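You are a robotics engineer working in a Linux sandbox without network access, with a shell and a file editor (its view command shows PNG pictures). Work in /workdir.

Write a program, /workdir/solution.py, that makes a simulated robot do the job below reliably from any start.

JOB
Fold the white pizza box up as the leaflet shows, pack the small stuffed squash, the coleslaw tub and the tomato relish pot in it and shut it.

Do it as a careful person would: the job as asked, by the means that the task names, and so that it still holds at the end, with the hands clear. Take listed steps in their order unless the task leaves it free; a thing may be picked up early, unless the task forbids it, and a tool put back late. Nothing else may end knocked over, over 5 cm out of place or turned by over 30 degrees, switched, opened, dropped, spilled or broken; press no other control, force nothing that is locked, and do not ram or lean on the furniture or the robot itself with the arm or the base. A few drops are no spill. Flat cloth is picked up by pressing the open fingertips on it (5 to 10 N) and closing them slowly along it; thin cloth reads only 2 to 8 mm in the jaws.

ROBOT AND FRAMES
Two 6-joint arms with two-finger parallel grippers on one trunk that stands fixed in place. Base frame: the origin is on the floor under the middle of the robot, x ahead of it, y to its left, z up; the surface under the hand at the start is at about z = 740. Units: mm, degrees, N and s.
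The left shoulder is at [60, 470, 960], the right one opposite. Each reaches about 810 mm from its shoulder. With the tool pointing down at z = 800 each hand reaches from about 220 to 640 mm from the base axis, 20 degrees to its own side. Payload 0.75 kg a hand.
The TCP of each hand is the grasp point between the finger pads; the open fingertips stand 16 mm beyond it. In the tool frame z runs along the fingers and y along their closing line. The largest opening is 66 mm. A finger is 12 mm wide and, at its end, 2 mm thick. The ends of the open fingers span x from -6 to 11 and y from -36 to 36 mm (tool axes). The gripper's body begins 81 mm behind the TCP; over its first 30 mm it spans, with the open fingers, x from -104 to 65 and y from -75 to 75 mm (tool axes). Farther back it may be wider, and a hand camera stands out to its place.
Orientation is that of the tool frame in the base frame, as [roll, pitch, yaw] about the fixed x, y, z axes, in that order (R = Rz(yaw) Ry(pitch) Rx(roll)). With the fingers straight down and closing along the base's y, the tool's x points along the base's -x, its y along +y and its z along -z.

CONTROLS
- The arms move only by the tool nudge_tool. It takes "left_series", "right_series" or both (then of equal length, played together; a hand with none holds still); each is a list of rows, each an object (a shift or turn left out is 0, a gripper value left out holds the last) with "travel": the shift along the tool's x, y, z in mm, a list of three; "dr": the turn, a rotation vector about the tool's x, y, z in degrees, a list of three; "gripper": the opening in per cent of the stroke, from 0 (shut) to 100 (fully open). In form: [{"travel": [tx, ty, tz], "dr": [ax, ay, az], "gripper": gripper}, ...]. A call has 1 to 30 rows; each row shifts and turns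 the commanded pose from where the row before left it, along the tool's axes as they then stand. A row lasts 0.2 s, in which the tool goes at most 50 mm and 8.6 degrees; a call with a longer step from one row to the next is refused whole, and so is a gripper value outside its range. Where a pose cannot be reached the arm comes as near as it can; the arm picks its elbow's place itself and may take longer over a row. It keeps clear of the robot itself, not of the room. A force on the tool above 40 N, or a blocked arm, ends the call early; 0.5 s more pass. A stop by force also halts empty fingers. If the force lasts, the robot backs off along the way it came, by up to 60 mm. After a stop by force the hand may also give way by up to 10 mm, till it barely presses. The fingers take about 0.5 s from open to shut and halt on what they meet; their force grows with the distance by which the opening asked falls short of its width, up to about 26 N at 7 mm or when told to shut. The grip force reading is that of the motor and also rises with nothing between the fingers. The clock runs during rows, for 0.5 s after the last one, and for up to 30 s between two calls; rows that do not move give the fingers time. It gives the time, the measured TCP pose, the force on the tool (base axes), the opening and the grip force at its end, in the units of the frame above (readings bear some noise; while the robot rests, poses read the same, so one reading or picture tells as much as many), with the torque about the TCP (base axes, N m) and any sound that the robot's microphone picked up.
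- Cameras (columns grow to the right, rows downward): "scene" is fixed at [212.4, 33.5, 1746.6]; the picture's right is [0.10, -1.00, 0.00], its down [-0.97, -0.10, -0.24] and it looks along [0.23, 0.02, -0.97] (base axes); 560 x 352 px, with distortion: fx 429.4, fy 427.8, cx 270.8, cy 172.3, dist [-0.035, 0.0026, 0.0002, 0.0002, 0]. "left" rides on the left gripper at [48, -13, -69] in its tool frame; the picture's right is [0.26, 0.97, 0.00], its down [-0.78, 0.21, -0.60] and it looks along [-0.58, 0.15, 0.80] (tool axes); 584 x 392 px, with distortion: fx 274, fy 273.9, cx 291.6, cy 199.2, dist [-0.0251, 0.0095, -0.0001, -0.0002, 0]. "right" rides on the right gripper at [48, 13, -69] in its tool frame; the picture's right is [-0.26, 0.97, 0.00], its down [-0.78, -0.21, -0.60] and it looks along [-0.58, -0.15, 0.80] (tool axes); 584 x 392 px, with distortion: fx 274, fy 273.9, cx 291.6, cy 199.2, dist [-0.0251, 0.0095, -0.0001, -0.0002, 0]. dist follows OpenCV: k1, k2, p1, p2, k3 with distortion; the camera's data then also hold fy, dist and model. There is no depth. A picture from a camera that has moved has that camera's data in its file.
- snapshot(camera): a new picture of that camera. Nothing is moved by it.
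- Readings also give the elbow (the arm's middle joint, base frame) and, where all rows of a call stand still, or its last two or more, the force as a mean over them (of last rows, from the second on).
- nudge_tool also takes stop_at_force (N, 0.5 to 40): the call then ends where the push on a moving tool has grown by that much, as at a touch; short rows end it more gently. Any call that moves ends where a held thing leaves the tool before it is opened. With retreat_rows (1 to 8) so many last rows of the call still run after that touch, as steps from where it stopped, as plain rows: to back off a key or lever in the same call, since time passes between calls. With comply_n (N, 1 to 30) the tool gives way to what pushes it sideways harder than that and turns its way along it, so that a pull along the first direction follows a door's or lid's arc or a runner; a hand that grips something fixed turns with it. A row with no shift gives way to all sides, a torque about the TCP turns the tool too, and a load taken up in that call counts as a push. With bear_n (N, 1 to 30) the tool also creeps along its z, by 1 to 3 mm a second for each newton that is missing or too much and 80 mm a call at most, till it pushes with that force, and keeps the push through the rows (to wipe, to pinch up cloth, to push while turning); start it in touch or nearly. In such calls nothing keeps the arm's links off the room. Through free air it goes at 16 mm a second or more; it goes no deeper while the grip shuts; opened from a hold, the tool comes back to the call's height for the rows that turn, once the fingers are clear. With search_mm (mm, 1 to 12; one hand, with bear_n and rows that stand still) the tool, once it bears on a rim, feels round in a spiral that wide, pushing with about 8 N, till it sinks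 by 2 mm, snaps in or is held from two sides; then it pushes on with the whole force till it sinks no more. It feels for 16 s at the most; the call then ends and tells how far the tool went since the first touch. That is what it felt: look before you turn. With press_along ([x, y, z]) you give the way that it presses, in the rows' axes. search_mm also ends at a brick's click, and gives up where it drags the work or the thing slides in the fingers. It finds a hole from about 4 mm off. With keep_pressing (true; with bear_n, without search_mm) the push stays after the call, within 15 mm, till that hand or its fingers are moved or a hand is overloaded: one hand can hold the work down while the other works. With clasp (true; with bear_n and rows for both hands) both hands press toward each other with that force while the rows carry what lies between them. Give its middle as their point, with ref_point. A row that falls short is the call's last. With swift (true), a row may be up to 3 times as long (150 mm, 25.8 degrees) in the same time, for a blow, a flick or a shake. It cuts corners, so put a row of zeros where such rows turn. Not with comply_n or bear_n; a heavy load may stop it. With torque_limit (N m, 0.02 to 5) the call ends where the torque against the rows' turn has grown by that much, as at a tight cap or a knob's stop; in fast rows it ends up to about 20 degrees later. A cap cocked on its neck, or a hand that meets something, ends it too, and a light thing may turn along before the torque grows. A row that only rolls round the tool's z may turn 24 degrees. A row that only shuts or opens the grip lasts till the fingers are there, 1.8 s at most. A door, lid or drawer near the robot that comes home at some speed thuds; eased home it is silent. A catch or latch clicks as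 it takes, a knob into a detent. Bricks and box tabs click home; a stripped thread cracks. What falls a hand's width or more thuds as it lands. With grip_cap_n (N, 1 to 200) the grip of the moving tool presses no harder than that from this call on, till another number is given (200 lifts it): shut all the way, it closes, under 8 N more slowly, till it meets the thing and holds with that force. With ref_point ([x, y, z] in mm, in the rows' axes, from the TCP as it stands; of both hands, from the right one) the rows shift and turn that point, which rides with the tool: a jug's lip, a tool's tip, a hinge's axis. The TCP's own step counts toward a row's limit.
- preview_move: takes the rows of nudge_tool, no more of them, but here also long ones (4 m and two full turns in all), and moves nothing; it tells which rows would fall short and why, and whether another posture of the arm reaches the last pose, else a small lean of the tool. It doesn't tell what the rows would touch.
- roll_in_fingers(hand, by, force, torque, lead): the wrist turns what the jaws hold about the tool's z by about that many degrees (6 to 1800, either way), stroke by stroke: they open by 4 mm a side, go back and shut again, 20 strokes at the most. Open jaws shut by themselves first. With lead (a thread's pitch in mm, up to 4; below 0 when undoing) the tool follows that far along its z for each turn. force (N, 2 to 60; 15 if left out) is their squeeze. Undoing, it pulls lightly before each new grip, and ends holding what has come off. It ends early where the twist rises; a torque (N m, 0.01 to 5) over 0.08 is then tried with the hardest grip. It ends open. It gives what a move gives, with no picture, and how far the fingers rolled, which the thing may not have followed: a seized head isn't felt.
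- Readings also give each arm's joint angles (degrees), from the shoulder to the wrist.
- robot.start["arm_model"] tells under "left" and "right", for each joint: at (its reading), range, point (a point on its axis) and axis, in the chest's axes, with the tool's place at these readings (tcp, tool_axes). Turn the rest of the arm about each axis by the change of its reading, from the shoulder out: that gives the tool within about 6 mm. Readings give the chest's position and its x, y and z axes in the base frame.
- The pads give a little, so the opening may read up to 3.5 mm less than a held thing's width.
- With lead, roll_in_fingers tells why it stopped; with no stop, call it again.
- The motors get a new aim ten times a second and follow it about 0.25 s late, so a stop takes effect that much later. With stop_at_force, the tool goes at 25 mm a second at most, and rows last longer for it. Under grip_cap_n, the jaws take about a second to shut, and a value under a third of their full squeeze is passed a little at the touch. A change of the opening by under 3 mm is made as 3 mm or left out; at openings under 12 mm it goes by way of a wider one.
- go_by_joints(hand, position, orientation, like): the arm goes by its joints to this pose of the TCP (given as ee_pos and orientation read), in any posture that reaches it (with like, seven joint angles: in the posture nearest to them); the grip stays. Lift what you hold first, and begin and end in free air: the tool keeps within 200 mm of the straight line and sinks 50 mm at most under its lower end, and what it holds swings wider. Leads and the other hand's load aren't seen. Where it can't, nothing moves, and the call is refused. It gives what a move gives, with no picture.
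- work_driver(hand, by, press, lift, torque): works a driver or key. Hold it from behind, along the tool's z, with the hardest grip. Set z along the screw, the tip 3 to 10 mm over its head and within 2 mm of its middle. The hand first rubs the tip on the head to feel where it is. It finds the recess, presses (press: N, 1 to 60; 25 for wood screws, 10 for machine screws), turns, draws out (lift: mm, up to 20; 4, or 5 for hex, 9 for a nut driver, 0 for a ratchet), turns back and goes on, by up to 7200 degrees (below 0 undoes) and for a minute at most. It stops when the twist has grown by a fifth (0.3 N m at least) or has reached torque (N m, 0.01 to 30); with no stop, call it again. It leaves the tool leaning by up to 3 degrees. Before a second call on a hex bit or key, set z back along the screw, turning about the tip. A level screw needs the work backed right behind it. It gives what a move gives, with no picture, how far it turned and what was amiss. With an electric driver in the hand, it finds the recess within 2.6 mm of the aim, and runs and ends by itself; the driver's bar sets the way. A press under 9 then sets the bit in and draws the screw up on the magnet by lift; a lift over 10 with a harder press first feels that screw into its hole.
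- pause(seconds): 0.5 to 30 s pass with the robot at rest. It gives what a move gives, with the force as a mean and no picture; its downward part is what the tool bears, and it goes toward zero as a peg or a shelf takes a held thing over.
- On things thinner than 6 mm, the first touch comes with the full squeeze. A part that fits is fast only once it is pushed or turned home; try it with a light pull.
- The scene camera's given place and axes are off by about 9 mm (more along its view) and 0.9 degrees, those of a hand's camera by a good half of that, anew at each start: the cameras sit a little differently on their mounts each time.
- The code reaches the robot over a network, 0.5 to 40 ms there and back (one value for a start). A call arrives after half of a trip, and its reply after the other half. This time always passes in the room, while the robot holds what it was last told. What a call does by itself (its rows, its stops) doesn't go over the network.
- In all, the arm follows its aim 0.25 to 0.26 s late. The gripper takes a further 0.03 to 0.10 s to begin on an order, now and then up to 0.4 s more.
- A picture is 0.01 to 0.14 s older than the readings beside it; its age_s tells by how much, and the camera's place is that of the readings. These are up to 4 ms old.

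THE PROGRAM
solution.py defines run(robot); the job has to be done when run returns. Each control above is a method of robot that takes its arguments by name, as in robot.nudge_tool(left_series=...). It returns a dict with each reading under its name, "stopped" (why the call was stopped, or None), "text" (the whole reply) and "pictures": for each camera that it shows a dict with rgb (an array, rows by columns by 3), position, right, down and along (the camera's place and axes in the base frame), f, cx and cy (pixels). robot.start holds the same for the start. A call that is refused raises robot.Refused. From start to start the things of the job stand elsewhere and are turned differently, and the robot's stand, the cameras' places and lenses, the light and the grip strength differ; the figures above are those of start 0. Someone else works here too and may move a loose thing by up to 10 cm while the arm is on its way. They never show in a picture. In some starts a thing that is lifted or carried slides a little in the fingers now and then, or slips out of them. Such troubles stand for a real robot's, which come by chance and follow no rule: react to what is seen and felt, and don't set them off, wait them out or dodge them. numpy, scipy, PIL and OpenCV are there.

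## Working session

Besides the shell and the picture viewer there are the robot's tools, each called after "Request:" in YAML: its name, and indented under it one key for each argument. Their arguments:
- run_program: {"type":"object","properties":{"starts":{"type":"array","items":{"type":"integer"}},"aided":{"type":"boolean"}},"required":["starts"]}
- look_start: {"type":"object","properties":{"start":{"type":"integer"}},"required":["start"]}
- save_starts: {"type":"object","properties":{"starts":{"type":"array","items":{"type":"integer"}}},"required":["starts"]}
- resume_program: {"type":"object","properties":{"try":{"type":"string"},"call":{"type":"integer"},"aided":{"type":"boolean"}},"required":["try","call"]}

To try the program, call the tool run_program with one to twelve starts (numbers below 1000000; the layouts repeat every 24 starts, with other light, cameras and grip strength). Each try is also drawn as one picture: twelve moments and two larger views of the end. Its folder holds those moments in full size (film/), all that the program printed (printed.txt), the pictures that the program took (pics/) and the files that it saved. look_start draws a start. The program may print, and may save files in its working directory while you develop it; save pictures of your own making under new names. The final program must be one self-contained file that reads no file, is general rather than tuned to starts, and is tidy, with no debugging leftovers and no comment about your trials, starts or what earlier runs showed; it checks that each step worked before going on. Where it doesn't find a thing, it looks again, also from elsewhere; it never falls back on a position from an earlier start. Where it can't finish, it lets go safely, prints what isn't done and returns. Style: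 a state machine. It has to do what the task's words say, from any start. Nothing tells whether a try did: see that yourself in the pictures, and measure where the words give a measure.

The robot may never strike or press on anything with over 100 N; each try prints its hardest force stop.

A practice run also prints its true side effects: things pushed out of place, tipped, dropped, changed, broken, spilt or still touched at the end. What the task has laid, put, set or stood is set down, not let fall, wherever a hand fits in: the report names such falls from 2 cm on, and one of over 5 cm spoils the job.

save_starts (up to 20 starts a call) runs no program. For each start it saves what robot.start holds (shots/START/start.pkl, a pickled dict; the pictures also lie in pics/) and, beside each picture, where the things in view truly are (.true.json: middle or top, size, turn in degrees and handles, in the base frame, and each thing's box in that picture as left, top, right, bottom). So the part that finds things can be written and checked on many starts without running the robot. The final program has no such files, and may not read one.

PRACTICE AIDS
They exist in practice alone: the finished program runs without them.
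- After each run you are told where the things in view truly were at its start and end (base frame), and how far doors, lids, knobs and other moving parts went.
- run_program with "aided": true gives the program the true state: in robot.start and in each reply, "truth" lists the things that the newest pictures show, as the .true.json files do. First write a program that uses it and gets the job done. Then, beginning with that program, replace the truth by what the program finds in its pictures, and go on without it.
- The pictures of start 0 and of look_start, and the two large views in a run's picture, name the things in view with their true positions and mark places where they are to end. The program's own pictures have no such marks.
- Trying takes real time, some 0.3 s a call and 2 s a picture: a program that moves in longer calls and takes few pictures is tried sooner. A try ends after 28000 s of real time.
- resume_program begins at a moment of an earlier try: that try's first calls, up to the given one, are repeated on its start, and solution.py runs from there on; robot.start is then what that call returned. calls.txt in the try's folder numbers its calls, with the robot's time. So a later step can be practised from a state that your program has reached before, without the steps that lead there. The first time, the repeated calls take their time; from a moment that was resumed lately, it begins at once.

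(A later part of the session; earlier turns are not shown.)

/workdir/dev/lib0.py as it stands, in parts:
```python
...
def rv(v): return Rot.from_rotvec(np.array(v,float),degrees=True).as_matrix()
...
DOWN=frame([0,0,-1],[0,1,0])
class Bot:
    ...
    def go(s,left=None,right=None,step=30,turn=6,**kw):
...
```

```bash
cd /workdir; ls runs/004_start12 runs/004_start12/*/; cat runs/004_start12/calls.txt | head -30; head -40 runs/004_start12/printed.txt; cat > mont.py <<'E'
import sys,numpy as np,cv2,glob
from PIL import Image
# usage: mont.py ncol scale files...
nc=int(sys.argv[1]); sc=float(sys.argv[2]); ims=[]
for f in sys.argv[3:]:
    im=np.array(Image.open(f).convert('RGB'))
    if 'left' in f.split('/')[-1] or 'right' in f.split('/')[-1]: im=im[::-1,::-1].copy()
    im=cv2.resize(im,None,fx=sc,fy=sc,interpolation=cv2.INTER_CUBIC if sc>1 else cv2.INTER_AREA)
    cv2.putText(im,f.split('/')[-1][:-4],(5,18),0,0.55,(255,0,0),2); ims.append(im)
H=max(i.shape[0] for i in ims); W=max(i.shape[1] for i in ims)
out=np.zeros((H*((len(ims)+nc-1)//nc),W*nc,3),np.uint8)
for k,im in enumerate(ims): out[k//nc*H:k//nc*H+im.shape[0],k%nc*W:k%nc*W+im.shape[1]]=im
Image.fromarray(out).save('/workdir/v/m.png')
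E
python3 mont.py 3 1 runs/004_start12/pics/*.png
```

```text
runs/004_start12:
calls.txt
film
film.png
pics
printed.txt
solution.py

runs/004_start12/film/:
00_0s.png
01_0s.png
02_6s.png
03_6s.png
04_6s.png
05_13s.png
06_13s.png
07_17s.png
08_17s.png
09_17s.png
10_17s.png
11_17s.png

runs/004_start12/pics/:
000_left.json
000_left.png
000_right.json
000_right.png
000_scene.json
000_scene.png
005_right.json
005_right.png
008_right.json
008_right.png
010_right.json
010_right.png
012_right.json
012_right.png
014_right.json
014_right.png
016_right.json
016_right.png
019_right.json
019_right.png
021_right.json
021_right.png
023_scene.json
023_scene.png
1 1.5 s nudge_tool
2 2.2 s nudge_tool
3 2.9 s nudge_tool
4 4.7 s nudge_tool
5 4.7 s snapshot
6 5.9 s nudge_tool
7 5.9 s snapshot
8 7.3 s nudge_tool
9 7.3 s snapshot
10 8.4 s nudge_tool
11 8.5 s snapshot
12 9.4 s nudge_tool
13 9.4 s snapshot
14 10.8 s nudge_tool
15 10.8 s snapshot
16 13.4 s nudge_tool
17 13.4 s snapshot
18 14.9 s nudge_tool
19 15.0 s snapshot
20 17.4 s nudge_tool
21 17.4 s snapshot
right t 1.5 cmd [ 450. -100. 1000.] err [ 0.7 -2.9  0.9] rot [-0.1 -0.   0.3] F [-5.8, -5.4, -2.4] open 65.9 q [43.2, 40.9, 0.0, 39.0, 0.0, 100.3, 42.8]
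time_s: 1.5
left_ee_pos: [410.0, 202.4, 974.7]
left_orientation: [179.4, -0.7, 179.8]
left_contact_force: [-1.8, 0.9, -1.4]
left_moment: [-0.05, -0.02, 0.02]
left_opening: 65.9
left_gripper_force: 0.0
left_joint angles: [37.4, 17.8, 0.0, 82.3, 0.0, 80.7, 37.1]
left_elbow: [177.9, 380.1, 1227.0]
right_ee_pos: [450.7, -102.9, 1000.9]
right_orientation: [-179.9, 0.0, -179.7]
right_contact_force: [-5.8, -5.4, -2.4]
right_moment: [0.08, -0.04, 0.06]
right_opening: 65.9
right_gripper_force: 0.0
right_joint angles: [43.2, 40.9, 0.0, 39.0, 0.0, 100.3, 42.8]
right_elbow: [235.8, -305.1, 1148.0]
right joints allow a turn about the tool's z of: [130.0, -210.0]
chest position: [0.1, -0.1, 960.3]
chest axes: [[1.0, 0.0, 0.0], [0.0, 1.0, 0.0], [0.0, 0.0, 1.0]]
dict_keys(['stopped', 'text', 'time_s', 'left_ee_pos', 'left_orientation', 'left_contact_force', 'left_moment', 'left_opening', 'left_gripper_force', 'left_joint angles', 'left_elbow', 'right_ee_pos', 'right_orientation', 'right_contact_force', 'right_moment', 'right_opening', 'right_gripper_force', 'right_joint angles', 'right_elbow', "right joints allow a turn about the tool's z of", 'chest position', 'chest axes', 'truth', 'pictures']) dict_keys([])
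right t 2.2 cmd [ 450. -100. 1000.] err [ 0.9 -2.7  1.3] rot [-0.1 -0.   0.3] F [-5.7, -6.0, -3.3] open 65.9 q [43.2, 41.0, 0.0, 38.8, 0.0, 100.4, 42.9]
right t 2.9 cmd [ 450. -100. 1000.] err [ 0.9 -2.6  1.3] rot [-0.1 -0.   0.3] F [-5.1, -5.4, -2.3] open 65.9 q [43.2, 41.0, 0.0, 38.8, 0.0, 100.4, 42.9]
right t 4.7 cmd [ 560. -150.  960.] err [ -1.5   1.8 -13.2] rot [-0.4  1.3  0. ] F [6.6, 4.1, 0.2] open 65.9 q [38.7, 34.9, 0.0, 64.7, -20.8, 59.3, 35.9]
right t 5.9 cmd [ 640. -100.  980.] err [-34.2 -20.   -9.3] rot [-2.1 -1.9  3.8] F [-3.2, -2.7, 0.1] open 65.9 q [37.6, 58.5, 0.0, 15.4, -16.3, 84.6, 31.8]
right t 7.3 cmd [ 640. -200.  980.] err [-25.1 -19.8 -18.7] rot [-2.3 -0.9  3.4] F [8.2, 4.0, 0.0] open 65.9 q [28.4, 38.2, 0.0, 55.3, -13.9, 64.4, 28.0]
right t 8.4 cmd [ 640. -280.  980.] err [-20.2 -20.2 -13.9] rot [-2.1 -0.8  3.4] F [7.2, 3.2, 0.8] open 65.9 q [19.9, 31.1, 0.0, 66.6, -10.4, 58.5, 19.5]
right t 9.4 cmd [ 640. -280.  920.] err [-19.5 -19.4   3.3] rot [-1.3 -2.3  3.9] F [0.0, 0.3, 1.8] open 65.9 q [19.8, 32.1, 0.0, 73.6, -11.2, 48.9, 21.0]
right t 10.8 cmd [ 640. -180.  920.] err [-28.6 -20.4  -7.1] rot [-1.6 -1.7  4. ] F [-5.0, -3.1, 0.3] open 65.9 q [30.2, 40.5, 0.0, 60.6, -15.4, 56.3, 31.8]
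right t 13.4 cmd [ 400. -100.  950.] err [-30.3 -35.4 -23.5] rot [-2.3 -1.9  3.9] F [6.0, 4.4, -0.7] open 65.9 q [40.8, 39.7, 0.0, 60.0, 15.3, 104.2, 38.1]
right t 14.9 cmd [ 400. -250.  950.] err [-21.9 -34.9 -17.4] rot [-1.9 -1.3  3.5] F [5.8, 1.6, -0.3] open 65.9 q [25.4, 23.9, 0.0, 86.0, 8.9, 97.6, 21.4]
right t 17.4 cmd [ 300. -470.  950.] err [ -7.6 -41.   -8.2] rot [-0.9 -1.8  3.6] F [3.4, -1.1, 0.3] open 65.9 q [-9.5, -19.7, 0.0, 133.5, -0.7, 64.3, -12.8]
taken
```

View /workdir/v/m.png

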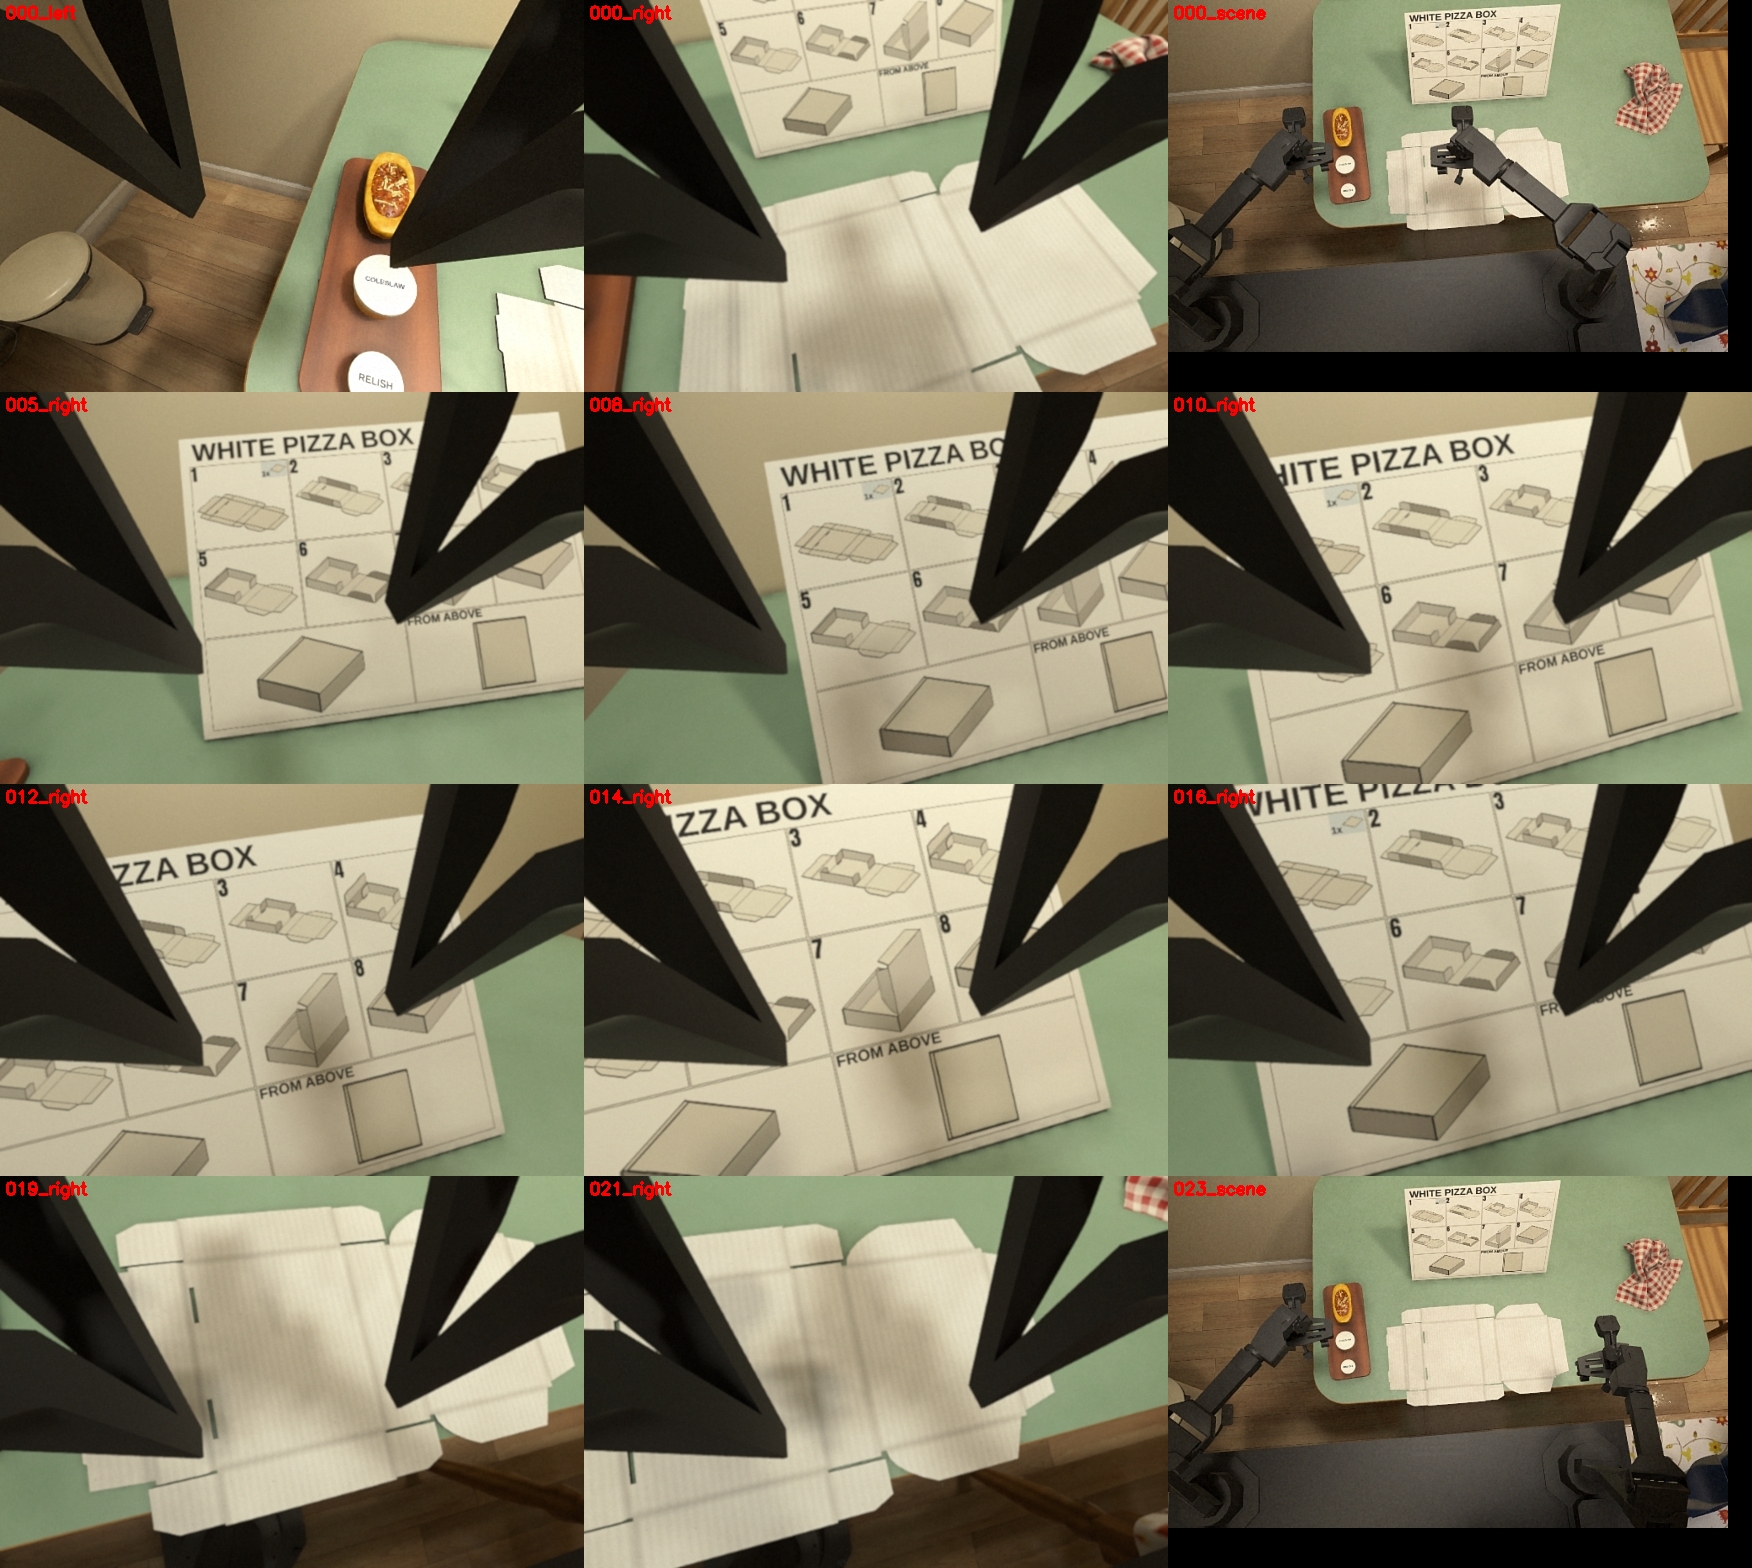

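```bash
cd /workdir; python3 - <<'E'
import numpy as np,cv2
from PIL import Image
def L(n): return np.array(Image.open(f'runs/004_start12/pics/{n}_right.png').convert('RGB'))[::-1,::-1]
def C(n,x,y,w=140,h=110): return cv2.resize(L(n)[y:y+h,x:x+w].copy(),None,fx=4,fy=4,interpolation=cv2.INTER_CUBIC)
a=np.hstack([C('016',200,10),C('014',205,25),C('012',290,60)])
b=np.hstack([C('008',205,180),C('016',222,120),C('014',235,140)])
Image.fromarray(np.vstack([a,b])).save('v/m.png')
E
```

```text
(no output)
```

View /workdir/v/m.png

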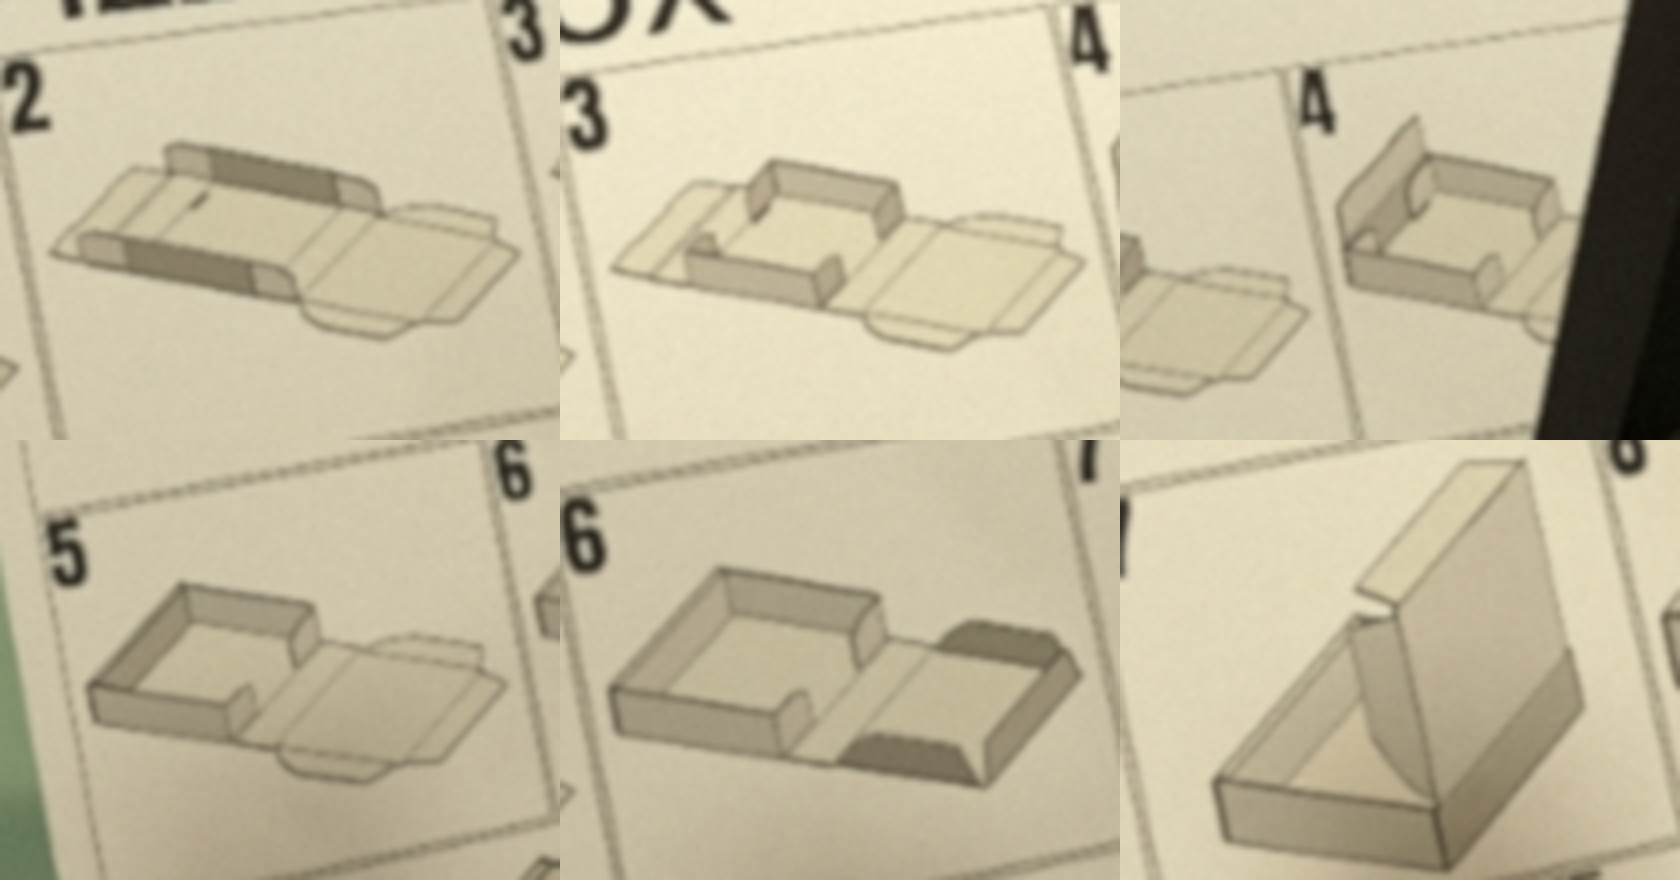

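View /workdir/runs/004_start12/film.png

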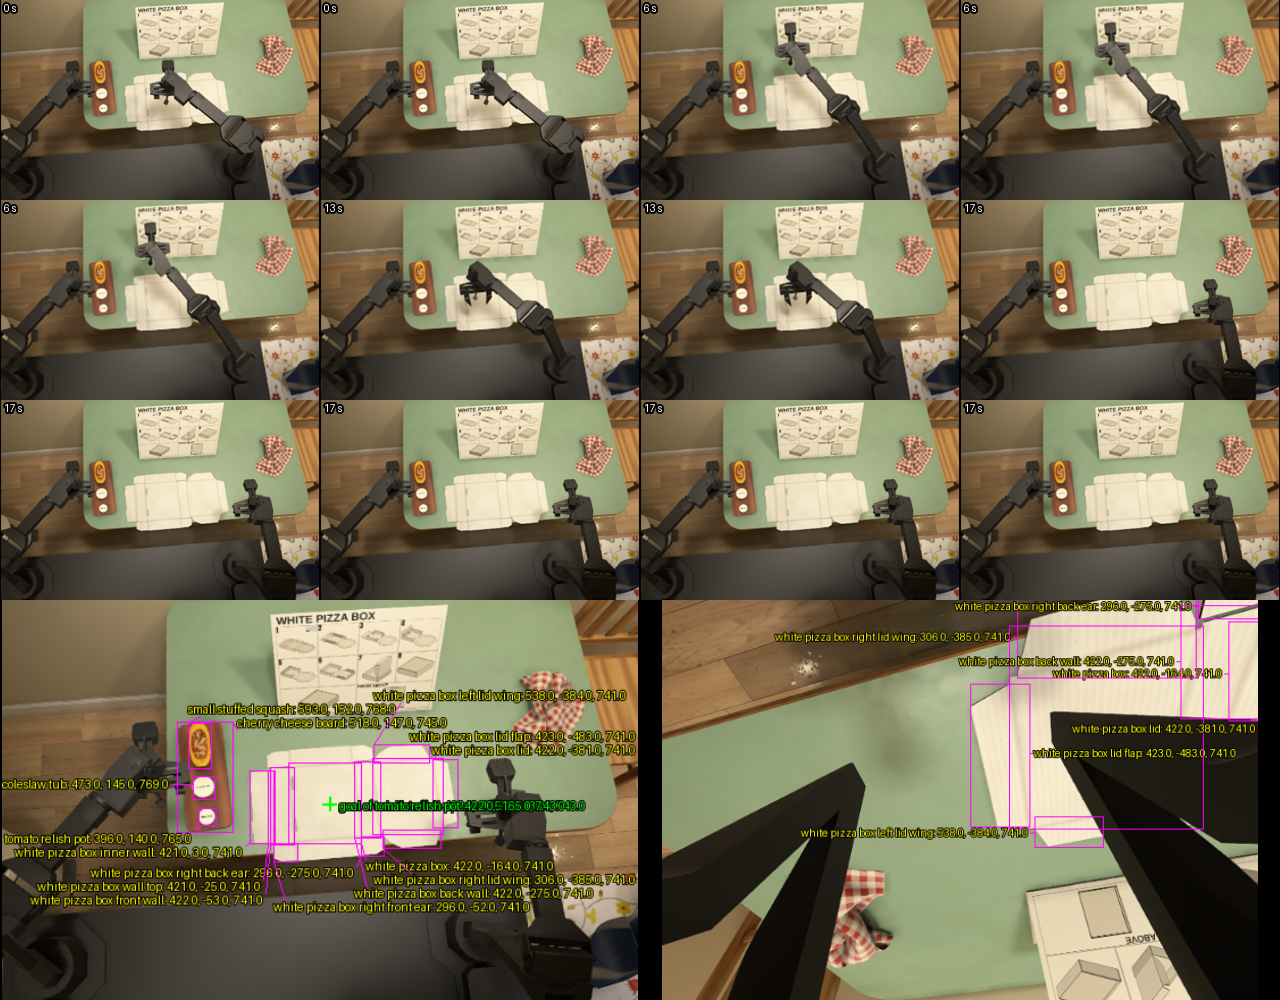

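```bash
cd /workdir; cat > dev/e2.py <<'E'
def run(robot):
    b=Bot(robot); log=[]
    def S(c):
        r=robot.snapshot(camera=c); log.append((c,b.last,r['pictures'][c],r.get('truth'),dict(b.cmd)))
    print(robot.preview_move(right_series=[{'travel':[0,0,10]}])['text'])
    print(robot.preview_move(right_series=[{'travel':[-500,0,10]}])['text'])
    b.go(left=[([330,250,950],DOWN)])
    for p,a in [([400,-100,950],[0,30,0]),([400,-250,950],[0,30,0]),([400,-400,950],[0,30,0]),([480,-50,860],[0,20,0]),([330,-50,860],[0,20,0]),([330,-280,860],[0,20,0]),([480,-280,860],[0,20,0]),([480,-430,860],[0,20,0]),([330,-430,860],[0,20,0]),([400,-200,1050],[0,25,0])]:
        b.go(right=[(p,rv(a)@DOWN)]); S('right')
    for a in [[0,0,45],[0,0,90],[0,0,0],[0,0,-45],[0,0,-90]]:
        b.go(right=[([420,-200,900],rv(a)@rv([0,15,0])@DOWN)]); S('right')
    print(robot.preview_move(right_series=[{'travel':[0,0,10]}])['text'])
    # gripper pictures
    b.go(right=[([380,-60,900],DOWN)],left=[([380,60,900],rv([0,0,-90])@rv([0,-50,0])@DOWN)]); S('left')
    b.go(right=[([380,-60,900],rv([0,0,-90])@DOWN)]); S('left')
    b.go(right=[([380,-60,900],rv([0,0,-90])@DOWN,0)]); b.go(right=[([380,-60,900],rv([0,0,-90])@DOWN,0)]);S('left'); S('right')
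    b.go(right=[([380,-60,900],DOWN,0)]); S('left')
    b.go(right=[([380,-60,900],DOWN,50)]);b.go(right=[([380,-60,900],DOWN,50)]); S('right')
    pickle.dump(log,open('log.pkl','wb'))
E
cat dev/lib0.py dev/e2.py > solution.py
```

```text
(no output)
```

Request:
run_program:
  starts: [12]
  aided: true

```text
start 12: the program ran to its end; ended at 48 s after 47 calls; force stops 0; side effects: none; picture: runs/005_start12/film.png
truly, at the start (base frame, mm): white pizza box middle [422.0, -164.0, 741.0], turned -180.0 degrees; small stuffed squash middle [593.0, 152.0, 768.0], turned -86.0 degrees; white pizza box inside top [422.0, -165.0, 743.0], turned -180.0 degrees; coleslaw tub middle [473.0, 145.0, 769.0], turned -86.0 degrees; tomato relish pot middle [396.0, 140.0, 765.0], turned -86.0 degrees; cherry cheese board middle [518.0, 147.0, 745.0], turned -86.0 degrees; white pizza box right side middle [296.0, -164.0, 741.0], turned to -0.0 degrees (shut 90.0, open 0.0); white pizza box back wall middle [422.0, -275.0, 741.0], turned to -0.0 degrees (shut 90.0, open 0.0); white pizza box front wall middle [422.0, -53.0, 741.0], turned to -0.0 degrees (shut 90.0, open 0.0); white pizza box right back ear middle [296.0, -275.0, 741.0], turned to 0.0 degrees (shut 90.0, open 0.0); white pizza box right front ear middle [296.0, -52.0, 741.0], turned to -0.0 degrees (shut 90.0, open 0.0); white pizza box wall top middle [421.0, -25.0, 741.0], turned to -0.0 degrees (shut 90.0, open 0.0); white pizza box left side middle [548.0, -163.0, 741.0], turned to 0.0 degrees (shut 90.0, open 0.0); white pizza box inner wall middle [421.0, 3.0, 741.0], turned to -0.0 degrees (shut 90.0, open 0.0); white pizza box left back ear middle [548.0, -274.0, 741.0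], turned to 0.0 degrees (shut 90.0, open 0.0); white pizza box left front ear middle [548.0, -51.0, 741.0], turned to -0.0 degrees (shut 90.0, open 0.0)
truly, at the end (base frame, mm): white pizza box middle [422.0, -164.0, 741.0], turned -180.0 degrees; small stuffed squash middle [593.0, 152.0, 768.0], turned -86.0 degrees; white pizza box inside top [422.0, -165.0, 743.0], turned -180.0 degrees; coleslaw tub middle [473.0, 145.0, 769.0], turned -86.0 degrees; tomato relish pot middle [396.0, 140.0, 765.0], turned -86.0 degrees; white pizza box inner wall middle [421.0, 3.0, 741.0], turned to -0.0 degrees (shut 90.0, open 0.0); white pizza box wall top middle [421.0, -25.0, 741.0], turned to -0.0 degrees (shut 90.0, open 0.0); white pizza box front wall middle [422.0, -53.0, 741.0], turned to -0.0 degrees (shut 90.0, open 0.0); white pizza box right side middle [296.0, -164.0, 741.0], turned to -0.0 degrees (shut 90.0, open 0.0); white pizza box right front ear middle [296.0, -52.0, 741.0], turned to -0.0 degrees (shut 90.0, open 0.0); cherry cheese board middle [518.0, 147.0, 745.0], turned -86.0 degrees; white pizza box back wall middle [422.0, -275.0, 741.0], turned to -0.0 degrees (shut 90.0, open 0.0); white pizza box right back ear middle [296.0, -275.0, 741.0], turned to 0.0 degrees (shut 90.0, open 0.0); white pizza box left front ear middle [548.0, -51.0, 741.0], turned to -0.0 degrees (shut 90.0, open 0.0); white pizza box left side middle [548.0, -163.0, 741.0], turned to 0.0 degrees (shut 90.0, open 0.0); white pizza box left back ear middle [548.0, -274.0, 741.0], turned to 0.0 degrees (shut 90.0, open 0.0)
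truly, parts that move: white pizza box right side turns from 90 (shut) to 0 (open) degrees: -0 at the start, -0 to -0 on the way, -0 at the end; white pizza box back wall turns from 90 (shut) to 0 (open) degrees: -0 at the start, -0 to -0 on the way, -0 at the end; white pizza box front wall turns from 90 (shut) to 0 (open) degrees: -0 at the start, -0 to -0 on the way, -0 at the end; white pizza box right back ear turns from 90 (shut) to 0 (open) degrees: 0 at the start, 0 to 0 on the way, 0 at the end; white pizza box right front ear turns from 90 (shut) to 0 (open) degrees: -0 at the start, -0 to -0 on the way, -0 at the end; white pizza box wall top turns from 90 (shut) to 0 (open) degrees: -0 at the start, -0 to -0 on the way, -0 at the end; white pizza box left side turns from 90 (shut) to 0 (open) degrees: 0 at the start, 0 to 0 on the way, 0 at the end; white pizza box inner wall turns from 90 (shut) to 0 (open) degrees: -0 at the start, -0 to -0 on the way, -0 at the end
, 78.1, 5.9, 89.1, 13.6]
right t 16.1 cmd [ 480. -430.  860.] err [-14.  -60.4   6.7] rot [ 0.8  2.9 -0.4] F [4.5, -0.6, -0.8] open 65.9 q [-2.8, 33.0, 0.0, 82.3, -0.2, 87.6, -2.5]
right t 17.9 cmd [ 330. -430.  860.] err [-12.1 -58.9  17.9] rot [ 0.8  2.2 -0.1] F [3.0, 0.0, -1.0] open 65.9 q [-3.7, 7.7, 0.0, 120.8, -0.6, 73.8, -3.5]
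right t 20.6 cmd [ 400. -200. 1050.] err [-12.9 -64.9  18.5] rot [0.1 1.4 0.2] F [-5.2, -2.3, -2.1] open 65.9 q [26.2, 21.5, 0.0, 62.8, 13.0, 119.1, 30.0]
right t 22.8 cmd [ 420. -200.  900.] err [-12.6 -61.3  24.9] rot [ 0.6  1.2 -0.4] F [0.0, -0.3, 2.1] open 65.9 q [32.0, 23.3, 0.0, 85.0, -2.1, 87.0, -12.4]
right t 25.0 cmd [ 420. -200.  900.] err [-12.7 -62.6  13.5] rot [-0.   2.  -0.4] F [3.5, 2.5, -1.2] open 65.9 q [36.2, 20.7, 0.0, 91.6, -11.1, 78.7, -50.5]
right t 28.6 cmd [ 420. -200.  900.] err [-12.5 -62.   13.5] rot [-0.3  2.   0.5] F [5.6, 2.8, 0.6] open 65.9 q [27.3, 23.9, 0.0, 86.8, 7.4, 84.8, 25.1]
right t 30.7 cmd [ 420. -200.  900.] err [-13.5 -61.1  13.4] rot [0.1 2.  0.7] F [4.5, 2.3, -0.4] open 65.9 q [23.9, 18.6, 0.0, 95.1, 15.4, 74.4, 63.1]
right t 32.9 cmd [ 420. -200.  900.] err [-12.9 -62.7  14.8] rot [0.1 2.2 0.4] F [4.1, 1.8, -0.3] open 65.9 q [23.6, 11.7, 0.0, 104.9, 17.1, 60.4, 105.4]
every row is in reach
left t 36.9 cmd [380.  60. 900.] err [-1.6  1.1  1.7] rot [ 0.2 -0.3 -0. ] F [-2.7, 1.8, 0.7] open 65.9 q [38.9, 22.7, 0.0, 104.9, 69.8, 39.2, -103.6]
right t 36.9 cmd [380. -60. 900.] err [-13.7 -64.4  21. ] rot [ 0.2  1.6 -0.2] F [-2.9, -3.8, -0.5] open 65.9 q [47.9, 24.4, 0.0, 82.7, 1.4, 73.9, 47.7]
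right t 40.6 cmd [380. -60. 900.] err [-13.2 -63.9  20.7] rot [-0.2  1.6 -0. ] F [-2.7, -2.9, -0.4] open 65.9 q [48.0, 24.7, 0.0, 82.1, 1.1, 74.3, 137.6]
right t 41.8 cmd [380. -60. 900.] err [-12.8 -63.1  20.7] rot [-0.1  1.5 -0. ] F [-1.9, -2.6, 0.4] open 0.0 q [48.0, 24.8, 0.0, 82.1, 1.1, 74.2, 137.7]
right t 42.5 cmd [380. -60. 900.] err [-12.8 -63.1  20.7] rot [-0.1  1.5 -0. ] F [-1.6, -2.3, 0.5] open 0.0 q [48.0, 24.8, 0.0, 82.1, 1.1, 74.2, 137.7]
right t 46.1 cmd [380. -60. 900.] err [-13.  -63.7  19.7] rot [-0.2  1.5 -0.1] F [-1.6, -1.3, -0.5] open 0.0 q [48.0, 24.8, 0.0, 82.2, 1.0, 74.2, 47.8]
right t 47.1 cmd [380. -60. 900.] err [-12.6 -63.   19.6] rot [ 0.   1.3 -0.1] F [0.5, 0.2, 0.2] open 33.1 q [48.1, 24.8, 0.0, 82.2, 1.0, 73.8, 47.9]
right t 47.9 cmd [380. -60. 900.] err [-12.6 -63.   19.6] rot [ 0.   1.3 -0.1] F [1.1, 0.8, -0.1] open 33.1 q [48.1, 24.8, 0.0, 82.2, 1.0, 73.8, 47.9]
```

```bash
cd /workdir; head -22 runs/005_start12/printed.txt; python3 mont.py 4 0.8 $(ls runs/005_start12/pics/*.png | tail -n +4)
```

```text
every row is in reach
right hand would fall short: row 1 (row 1: the arm is stretched; short by 346.0 mm and 0.0 degrees; no clear posture reaches the last pose from here)
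left t 1.4 cmd [330. 250. 950.] err [ 2.  -3.2 -3.1] rot [0.4 0.3 0.2] F [3.4, -3.2, 0.0] open 65.9 q [39.4, 2.9, 0.0, 108.6, -0.1, 69.0, 39.6]
right t 3.0 cmd [ 400. -100.  950.] err [-0.   1.1  0.9] rot [-0.2 -0.5  0.2] F [-5.9, -5.0, -1.1] open 65.9 q [40.3, 53.7, 0.0, 29.6, 21.1, 118.6, 46.7]
right t 4.5 cmd [ 400. -250.  950.] err [ 0.9  2.2 -4.3] rot [-0.1  0.6 -0. ] F [5.4, 2.9, -0.2] open 65.9 q [26.6, 30.5, 0.0, 73.1, 13.6, 103.9, 26.8]
right t 6.1 cmd [ 400. -400.  950.] err [ 0.8  2.3 -7. ] rot [ 0.5  0.8 -0.1] F [5.5, 0.8, -0.2] open 65.9 q [9.0, 21.7, 0.0, 88.1, 5.2, 100.5, 8.6]
right t 9.0 cmd [480. -50. 860.] err [-15.  -64.1  16.7] rot [0.1 1.8 0.4] F [-2.3, -0.8, 0.2] open 65.9 q [36.6, 67.7, 0.0, 14.1, 14.2, 115.4, 40.4]
right t 10.8 cmd [330. -50. 860.] err [-12.7 -63.4  12.8] rot [-0.7  2.2  0.4] F [4.0, 4.8, -0.8] open 65.9 q [47.2, 33.4, 0.0, 80.2, 15.6, 82.8, 42.7]
right t 12.9 cmd [ 330. -280.  860.] err [-12.7 -59.2  19.2] rot [ 0.3  2.3 -0.3] F [3.8, 1.8, -0.3] open 65.9 q [21.3, 11.2, 0.0, 115.4, 8.5, 74.4, 17.6]
right t 14.5 cmd [ 480. -280.  860.] err [-16.2 -62.3  17.1] rot [ 0.5  2.  -0.2] F [-4.4, -0.4, 1.3] open 65.9 q [14.7, 34.0, 0.0, 78.1, 5.9, 89.1, 13.6]
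right t 16.1 cmd [ 480. -430.  860.] err [-14.  -60.4   6.7] rot [ 0.8  2.9 -0.4] F [4.5, -0.6, -0.8] open 65.9 q [-2.8, 33.0, 0.0, 82.3, -0.2, 87.6, -2.5]
right t 17.9 cmd [ 330. -430.  860.] err [-12.1 -58.9  17.9] rot [ 0.8  2.2 -0.1] F [3.0, 0.0, -1.0] open 65.9 q [-3.7, 7.7, 0.0, 120.8, -0.6, 73.8, -3.5]
right t 20.6 cmd [ 400. -200. 1050.] err [-12.9 -64.9  18.5] rot [0.1 1.4 0.2] F [-5.2, -2.3, -2.1] open 65.9 q [26.2, 21.5, 0.0, 62.8, 13.0, 119.1, 30.0]
right t 22.8 cmd [ 420. -200.  900.] err [-12.6 -61.3  24.9] rot [ 0.6  1.2 -0.4] F [0.0, -0.3, 2.1] open 65.9 q [32.0, 23.3, 0.0, 85.0, -2.1, 87.0, -12.4]
right t 25.0 cmd [ 420. -200.  900.] err [-12.7 -62.6  13.5] rot [-0.   2.  -0.4] F [3.5, 2.5, -1.2] open 65.9 q [36.2, 20.7, 0.0, 91.6, -11.1, 78.7, -50.5]
right t 28.6 cmd [ 420. -200.  900.] err [-12.5 -62.   13.5] rot [-0.3  2.   0.5] F [5.6, 2.8, 0.6] open 65.9 q [27.3, 23.9, 0.0, 86.8, 7.4, 84.8, 25.1]
right t 30.7 cmd [ 420. -200.  900.] err [-13.5 -61.1  13.4] rot [0.1 2.  0.7] F [4.5, 2.3, -0.4] open 65.9 q [23.9, 18.6, 0.0, 95.1, 15.4, 74.4, 63.1]
right t 32.9 cmd [ 420. -200.  900.] err [-12.9 -62.7  14.8] rot [0.1 2.2 0.4] F [4.1, 1.8, -0.3] open 65.9 q [23.6, 11.7, 0.0, 104.9, 17.1, 60.4, 105.4]
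every row is in reach
left t 36.9 cmd [380.  60. 900.] err [-1.6  1.1  1.7] rot [ 0.2 -0.3 -0. ] F [-2.7, 1.8, 0.7] open 65.9 q [38.9, 22.7, 0.0, 104.9, 69.8, 39.2, -103.6]
right t 36.9 cmd [380. -60. 900.] err [-13.7 -64.4  21. ] rot [ 0.2  1.6 -0.2] F [-2.9, -3.8, -0.5] open 65.9 q [47.9, 24.4, 0.0, 82.7, 1.4, 73.9, 47.7]
right t 40.6 cmd [380. -60. 900.] err [-13.2 -63.9  20.7] rot [-0.2  1.6 -0. ] F [-2.7, -2.9, -0.4] open 65.9 q [48.0, 24.7, 0.0, 82.1, 1.1, 74.3, 137.6]
```

View /workdir/v/m.png

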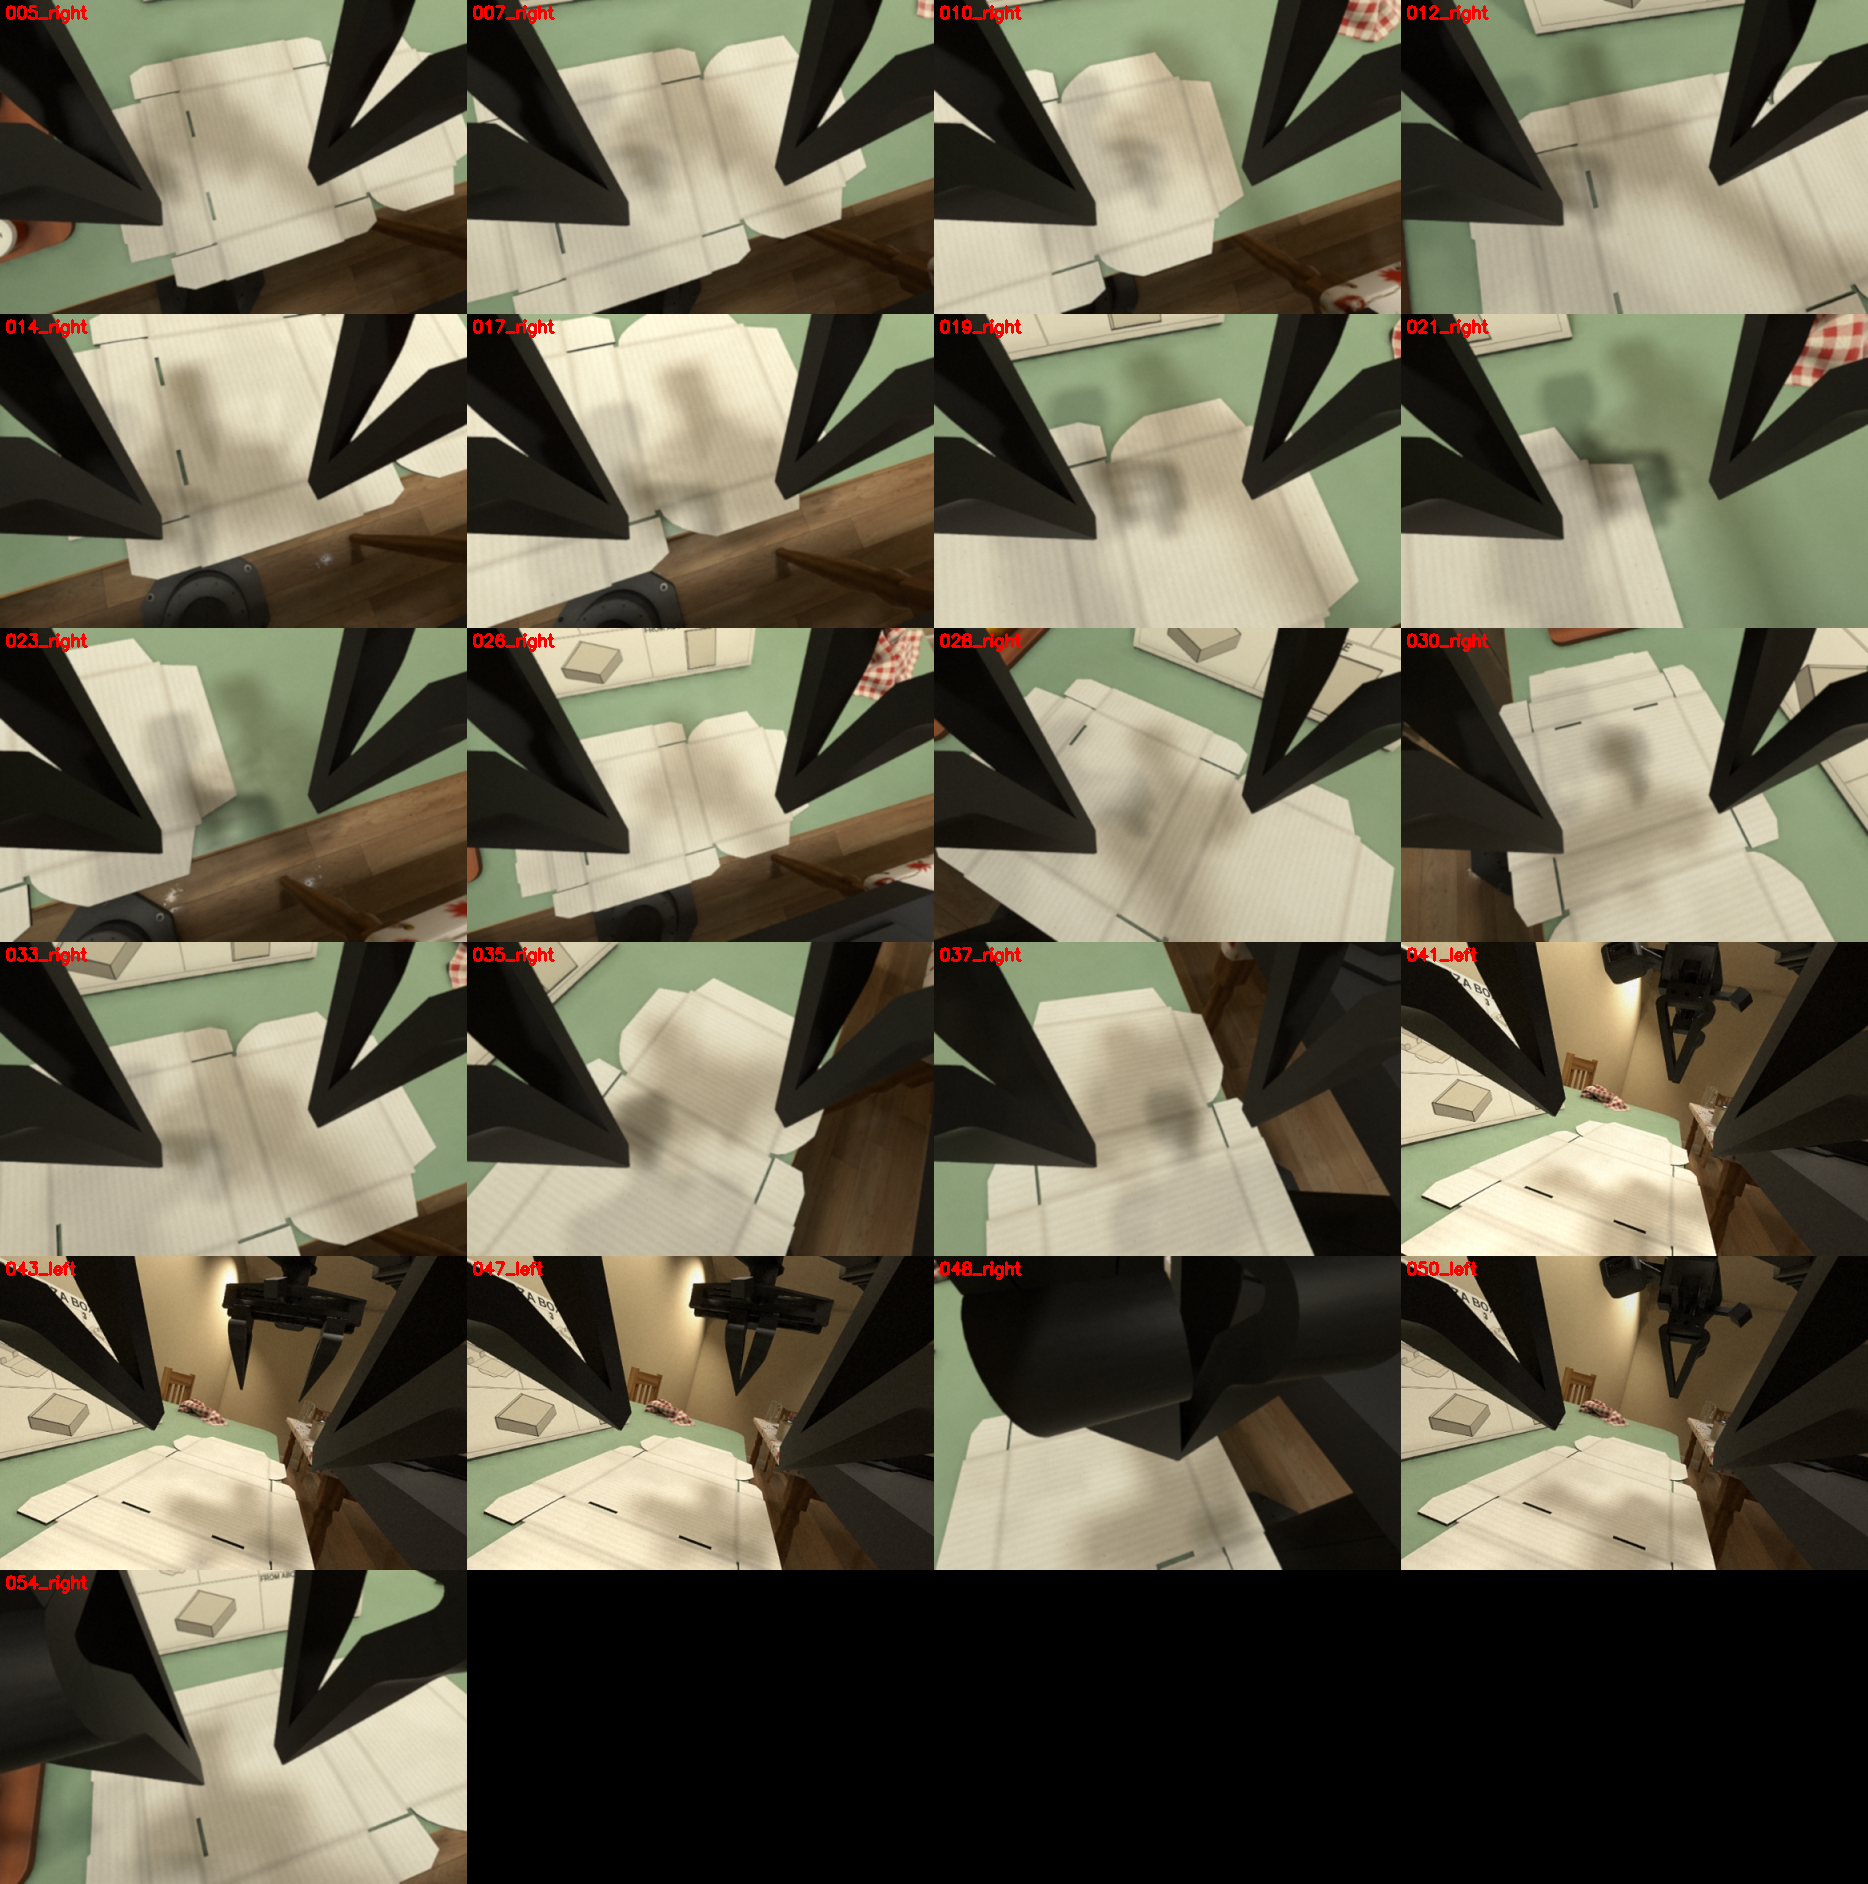

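```bash
cd /workdir; cat > dev/rect.py <<'E'
import pickle,numpy as np,cv2
from PIL import Image
log=pickle.load(open('runs/005_start12/log.pkl','rb'))
def proj(pic,P):
    R=np.array([pic['right'],pic['down'],pic['along']]); X=(P-pic['position'])@R.T
    x=X[...,0]/X[...,2]; y=X[...,1]/X[...,2]; k1,k2,p1,p2,k3=pic['dist']; r2=x*x+y*y; s=1+k1*r2+k2*r2*r2
    return np.stack([pic['f']*(x*s+2*p1*x*y+p2*(r2+2*x*x))+pic['cx'],pic['fy']*(y*s+p1*(r2+2*y*y)+2*p2*x*y)+pic['cy']],-1)
out=[]
for k in [0,2]:
    pic=log[k][2]; s=2.5
    v,u=np.mgrid[0:int(340*s),0:int(580*s)]
    P=np.stack([422+170-v/s,-164+220-u/s,0*u+743],-1)
    m=proj(pic,P).astype(np.float32)
    im=cv2.remap(pic['rgb'],m[...,0],m[...,1],cv2.INTER_CUBIC)
    for x in [-101.5,101.5,150.7,-150.7]: cv2.line(im,(0,int((170-x)*s)),(2000,int((170-x)*s)),(255,0,0),1)
    for y in [190.8,142.4,135.6,86.6,-86.6,-135.6,-299,-339]: cv2.line(im,(int((220-y)*s),0),(int((220-y)*s),2000),(255,0,0),1)
    out.append(im)
Image.fromarray(np.vstack(out)).save('v/m.png')
print([t for t in log[8][3] if 'flap' in t['name'] or 'lid' in t['name']])
E
python3 dev/rect.py
```

```text
[{'name': 'white pizza box right lid wing', 'centre': [306.0, -385.0, 741.0], 'handles': [[292.0, -396.0, 741.0]], 'moves': 'turns', 'axis': [0.0, 1.0, 0.0], 'pivot': [325.0, -381.0, 741.0], 'now': 0.0, 'shut_open': [90.0, 0.0]}, {'name': 'white pizza box lid flap', 'centre': [423.0, -483.0, 741.0], 'handles': [[423.0, -495.0, 741.0]], 'moves': 'turns', 'axis': [-1.0, 0.0, 0.0], 'pivot': [423.0, -462.0, 741.0], 'now': 0.0, 'shut_open': [90.0, 0.0]}, {'name': 'white pizza box lid', 'centre': [422.0, -381.0, 741.0], 'moves': 'turns', 'axis': [-1.0, 0.0, 0.0], 'pivot': [422.0, -299.0, 741.0], 'now': 0.0, 'shut_open': [90.0, 0.0]}, {'name': 'white pizza box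 left lid wing', 'centre': [538.0, -384.0, 741.0], 'handles': [[552.0, -395.0, 741.0]], 'moves': 'turns', 'axis': [0.0, -1.0, 0.0], 'pivot': [519.0, -381.0, 741.0], 'now': 0.0, 'shut_open': [90.0, 0.0]}]
```

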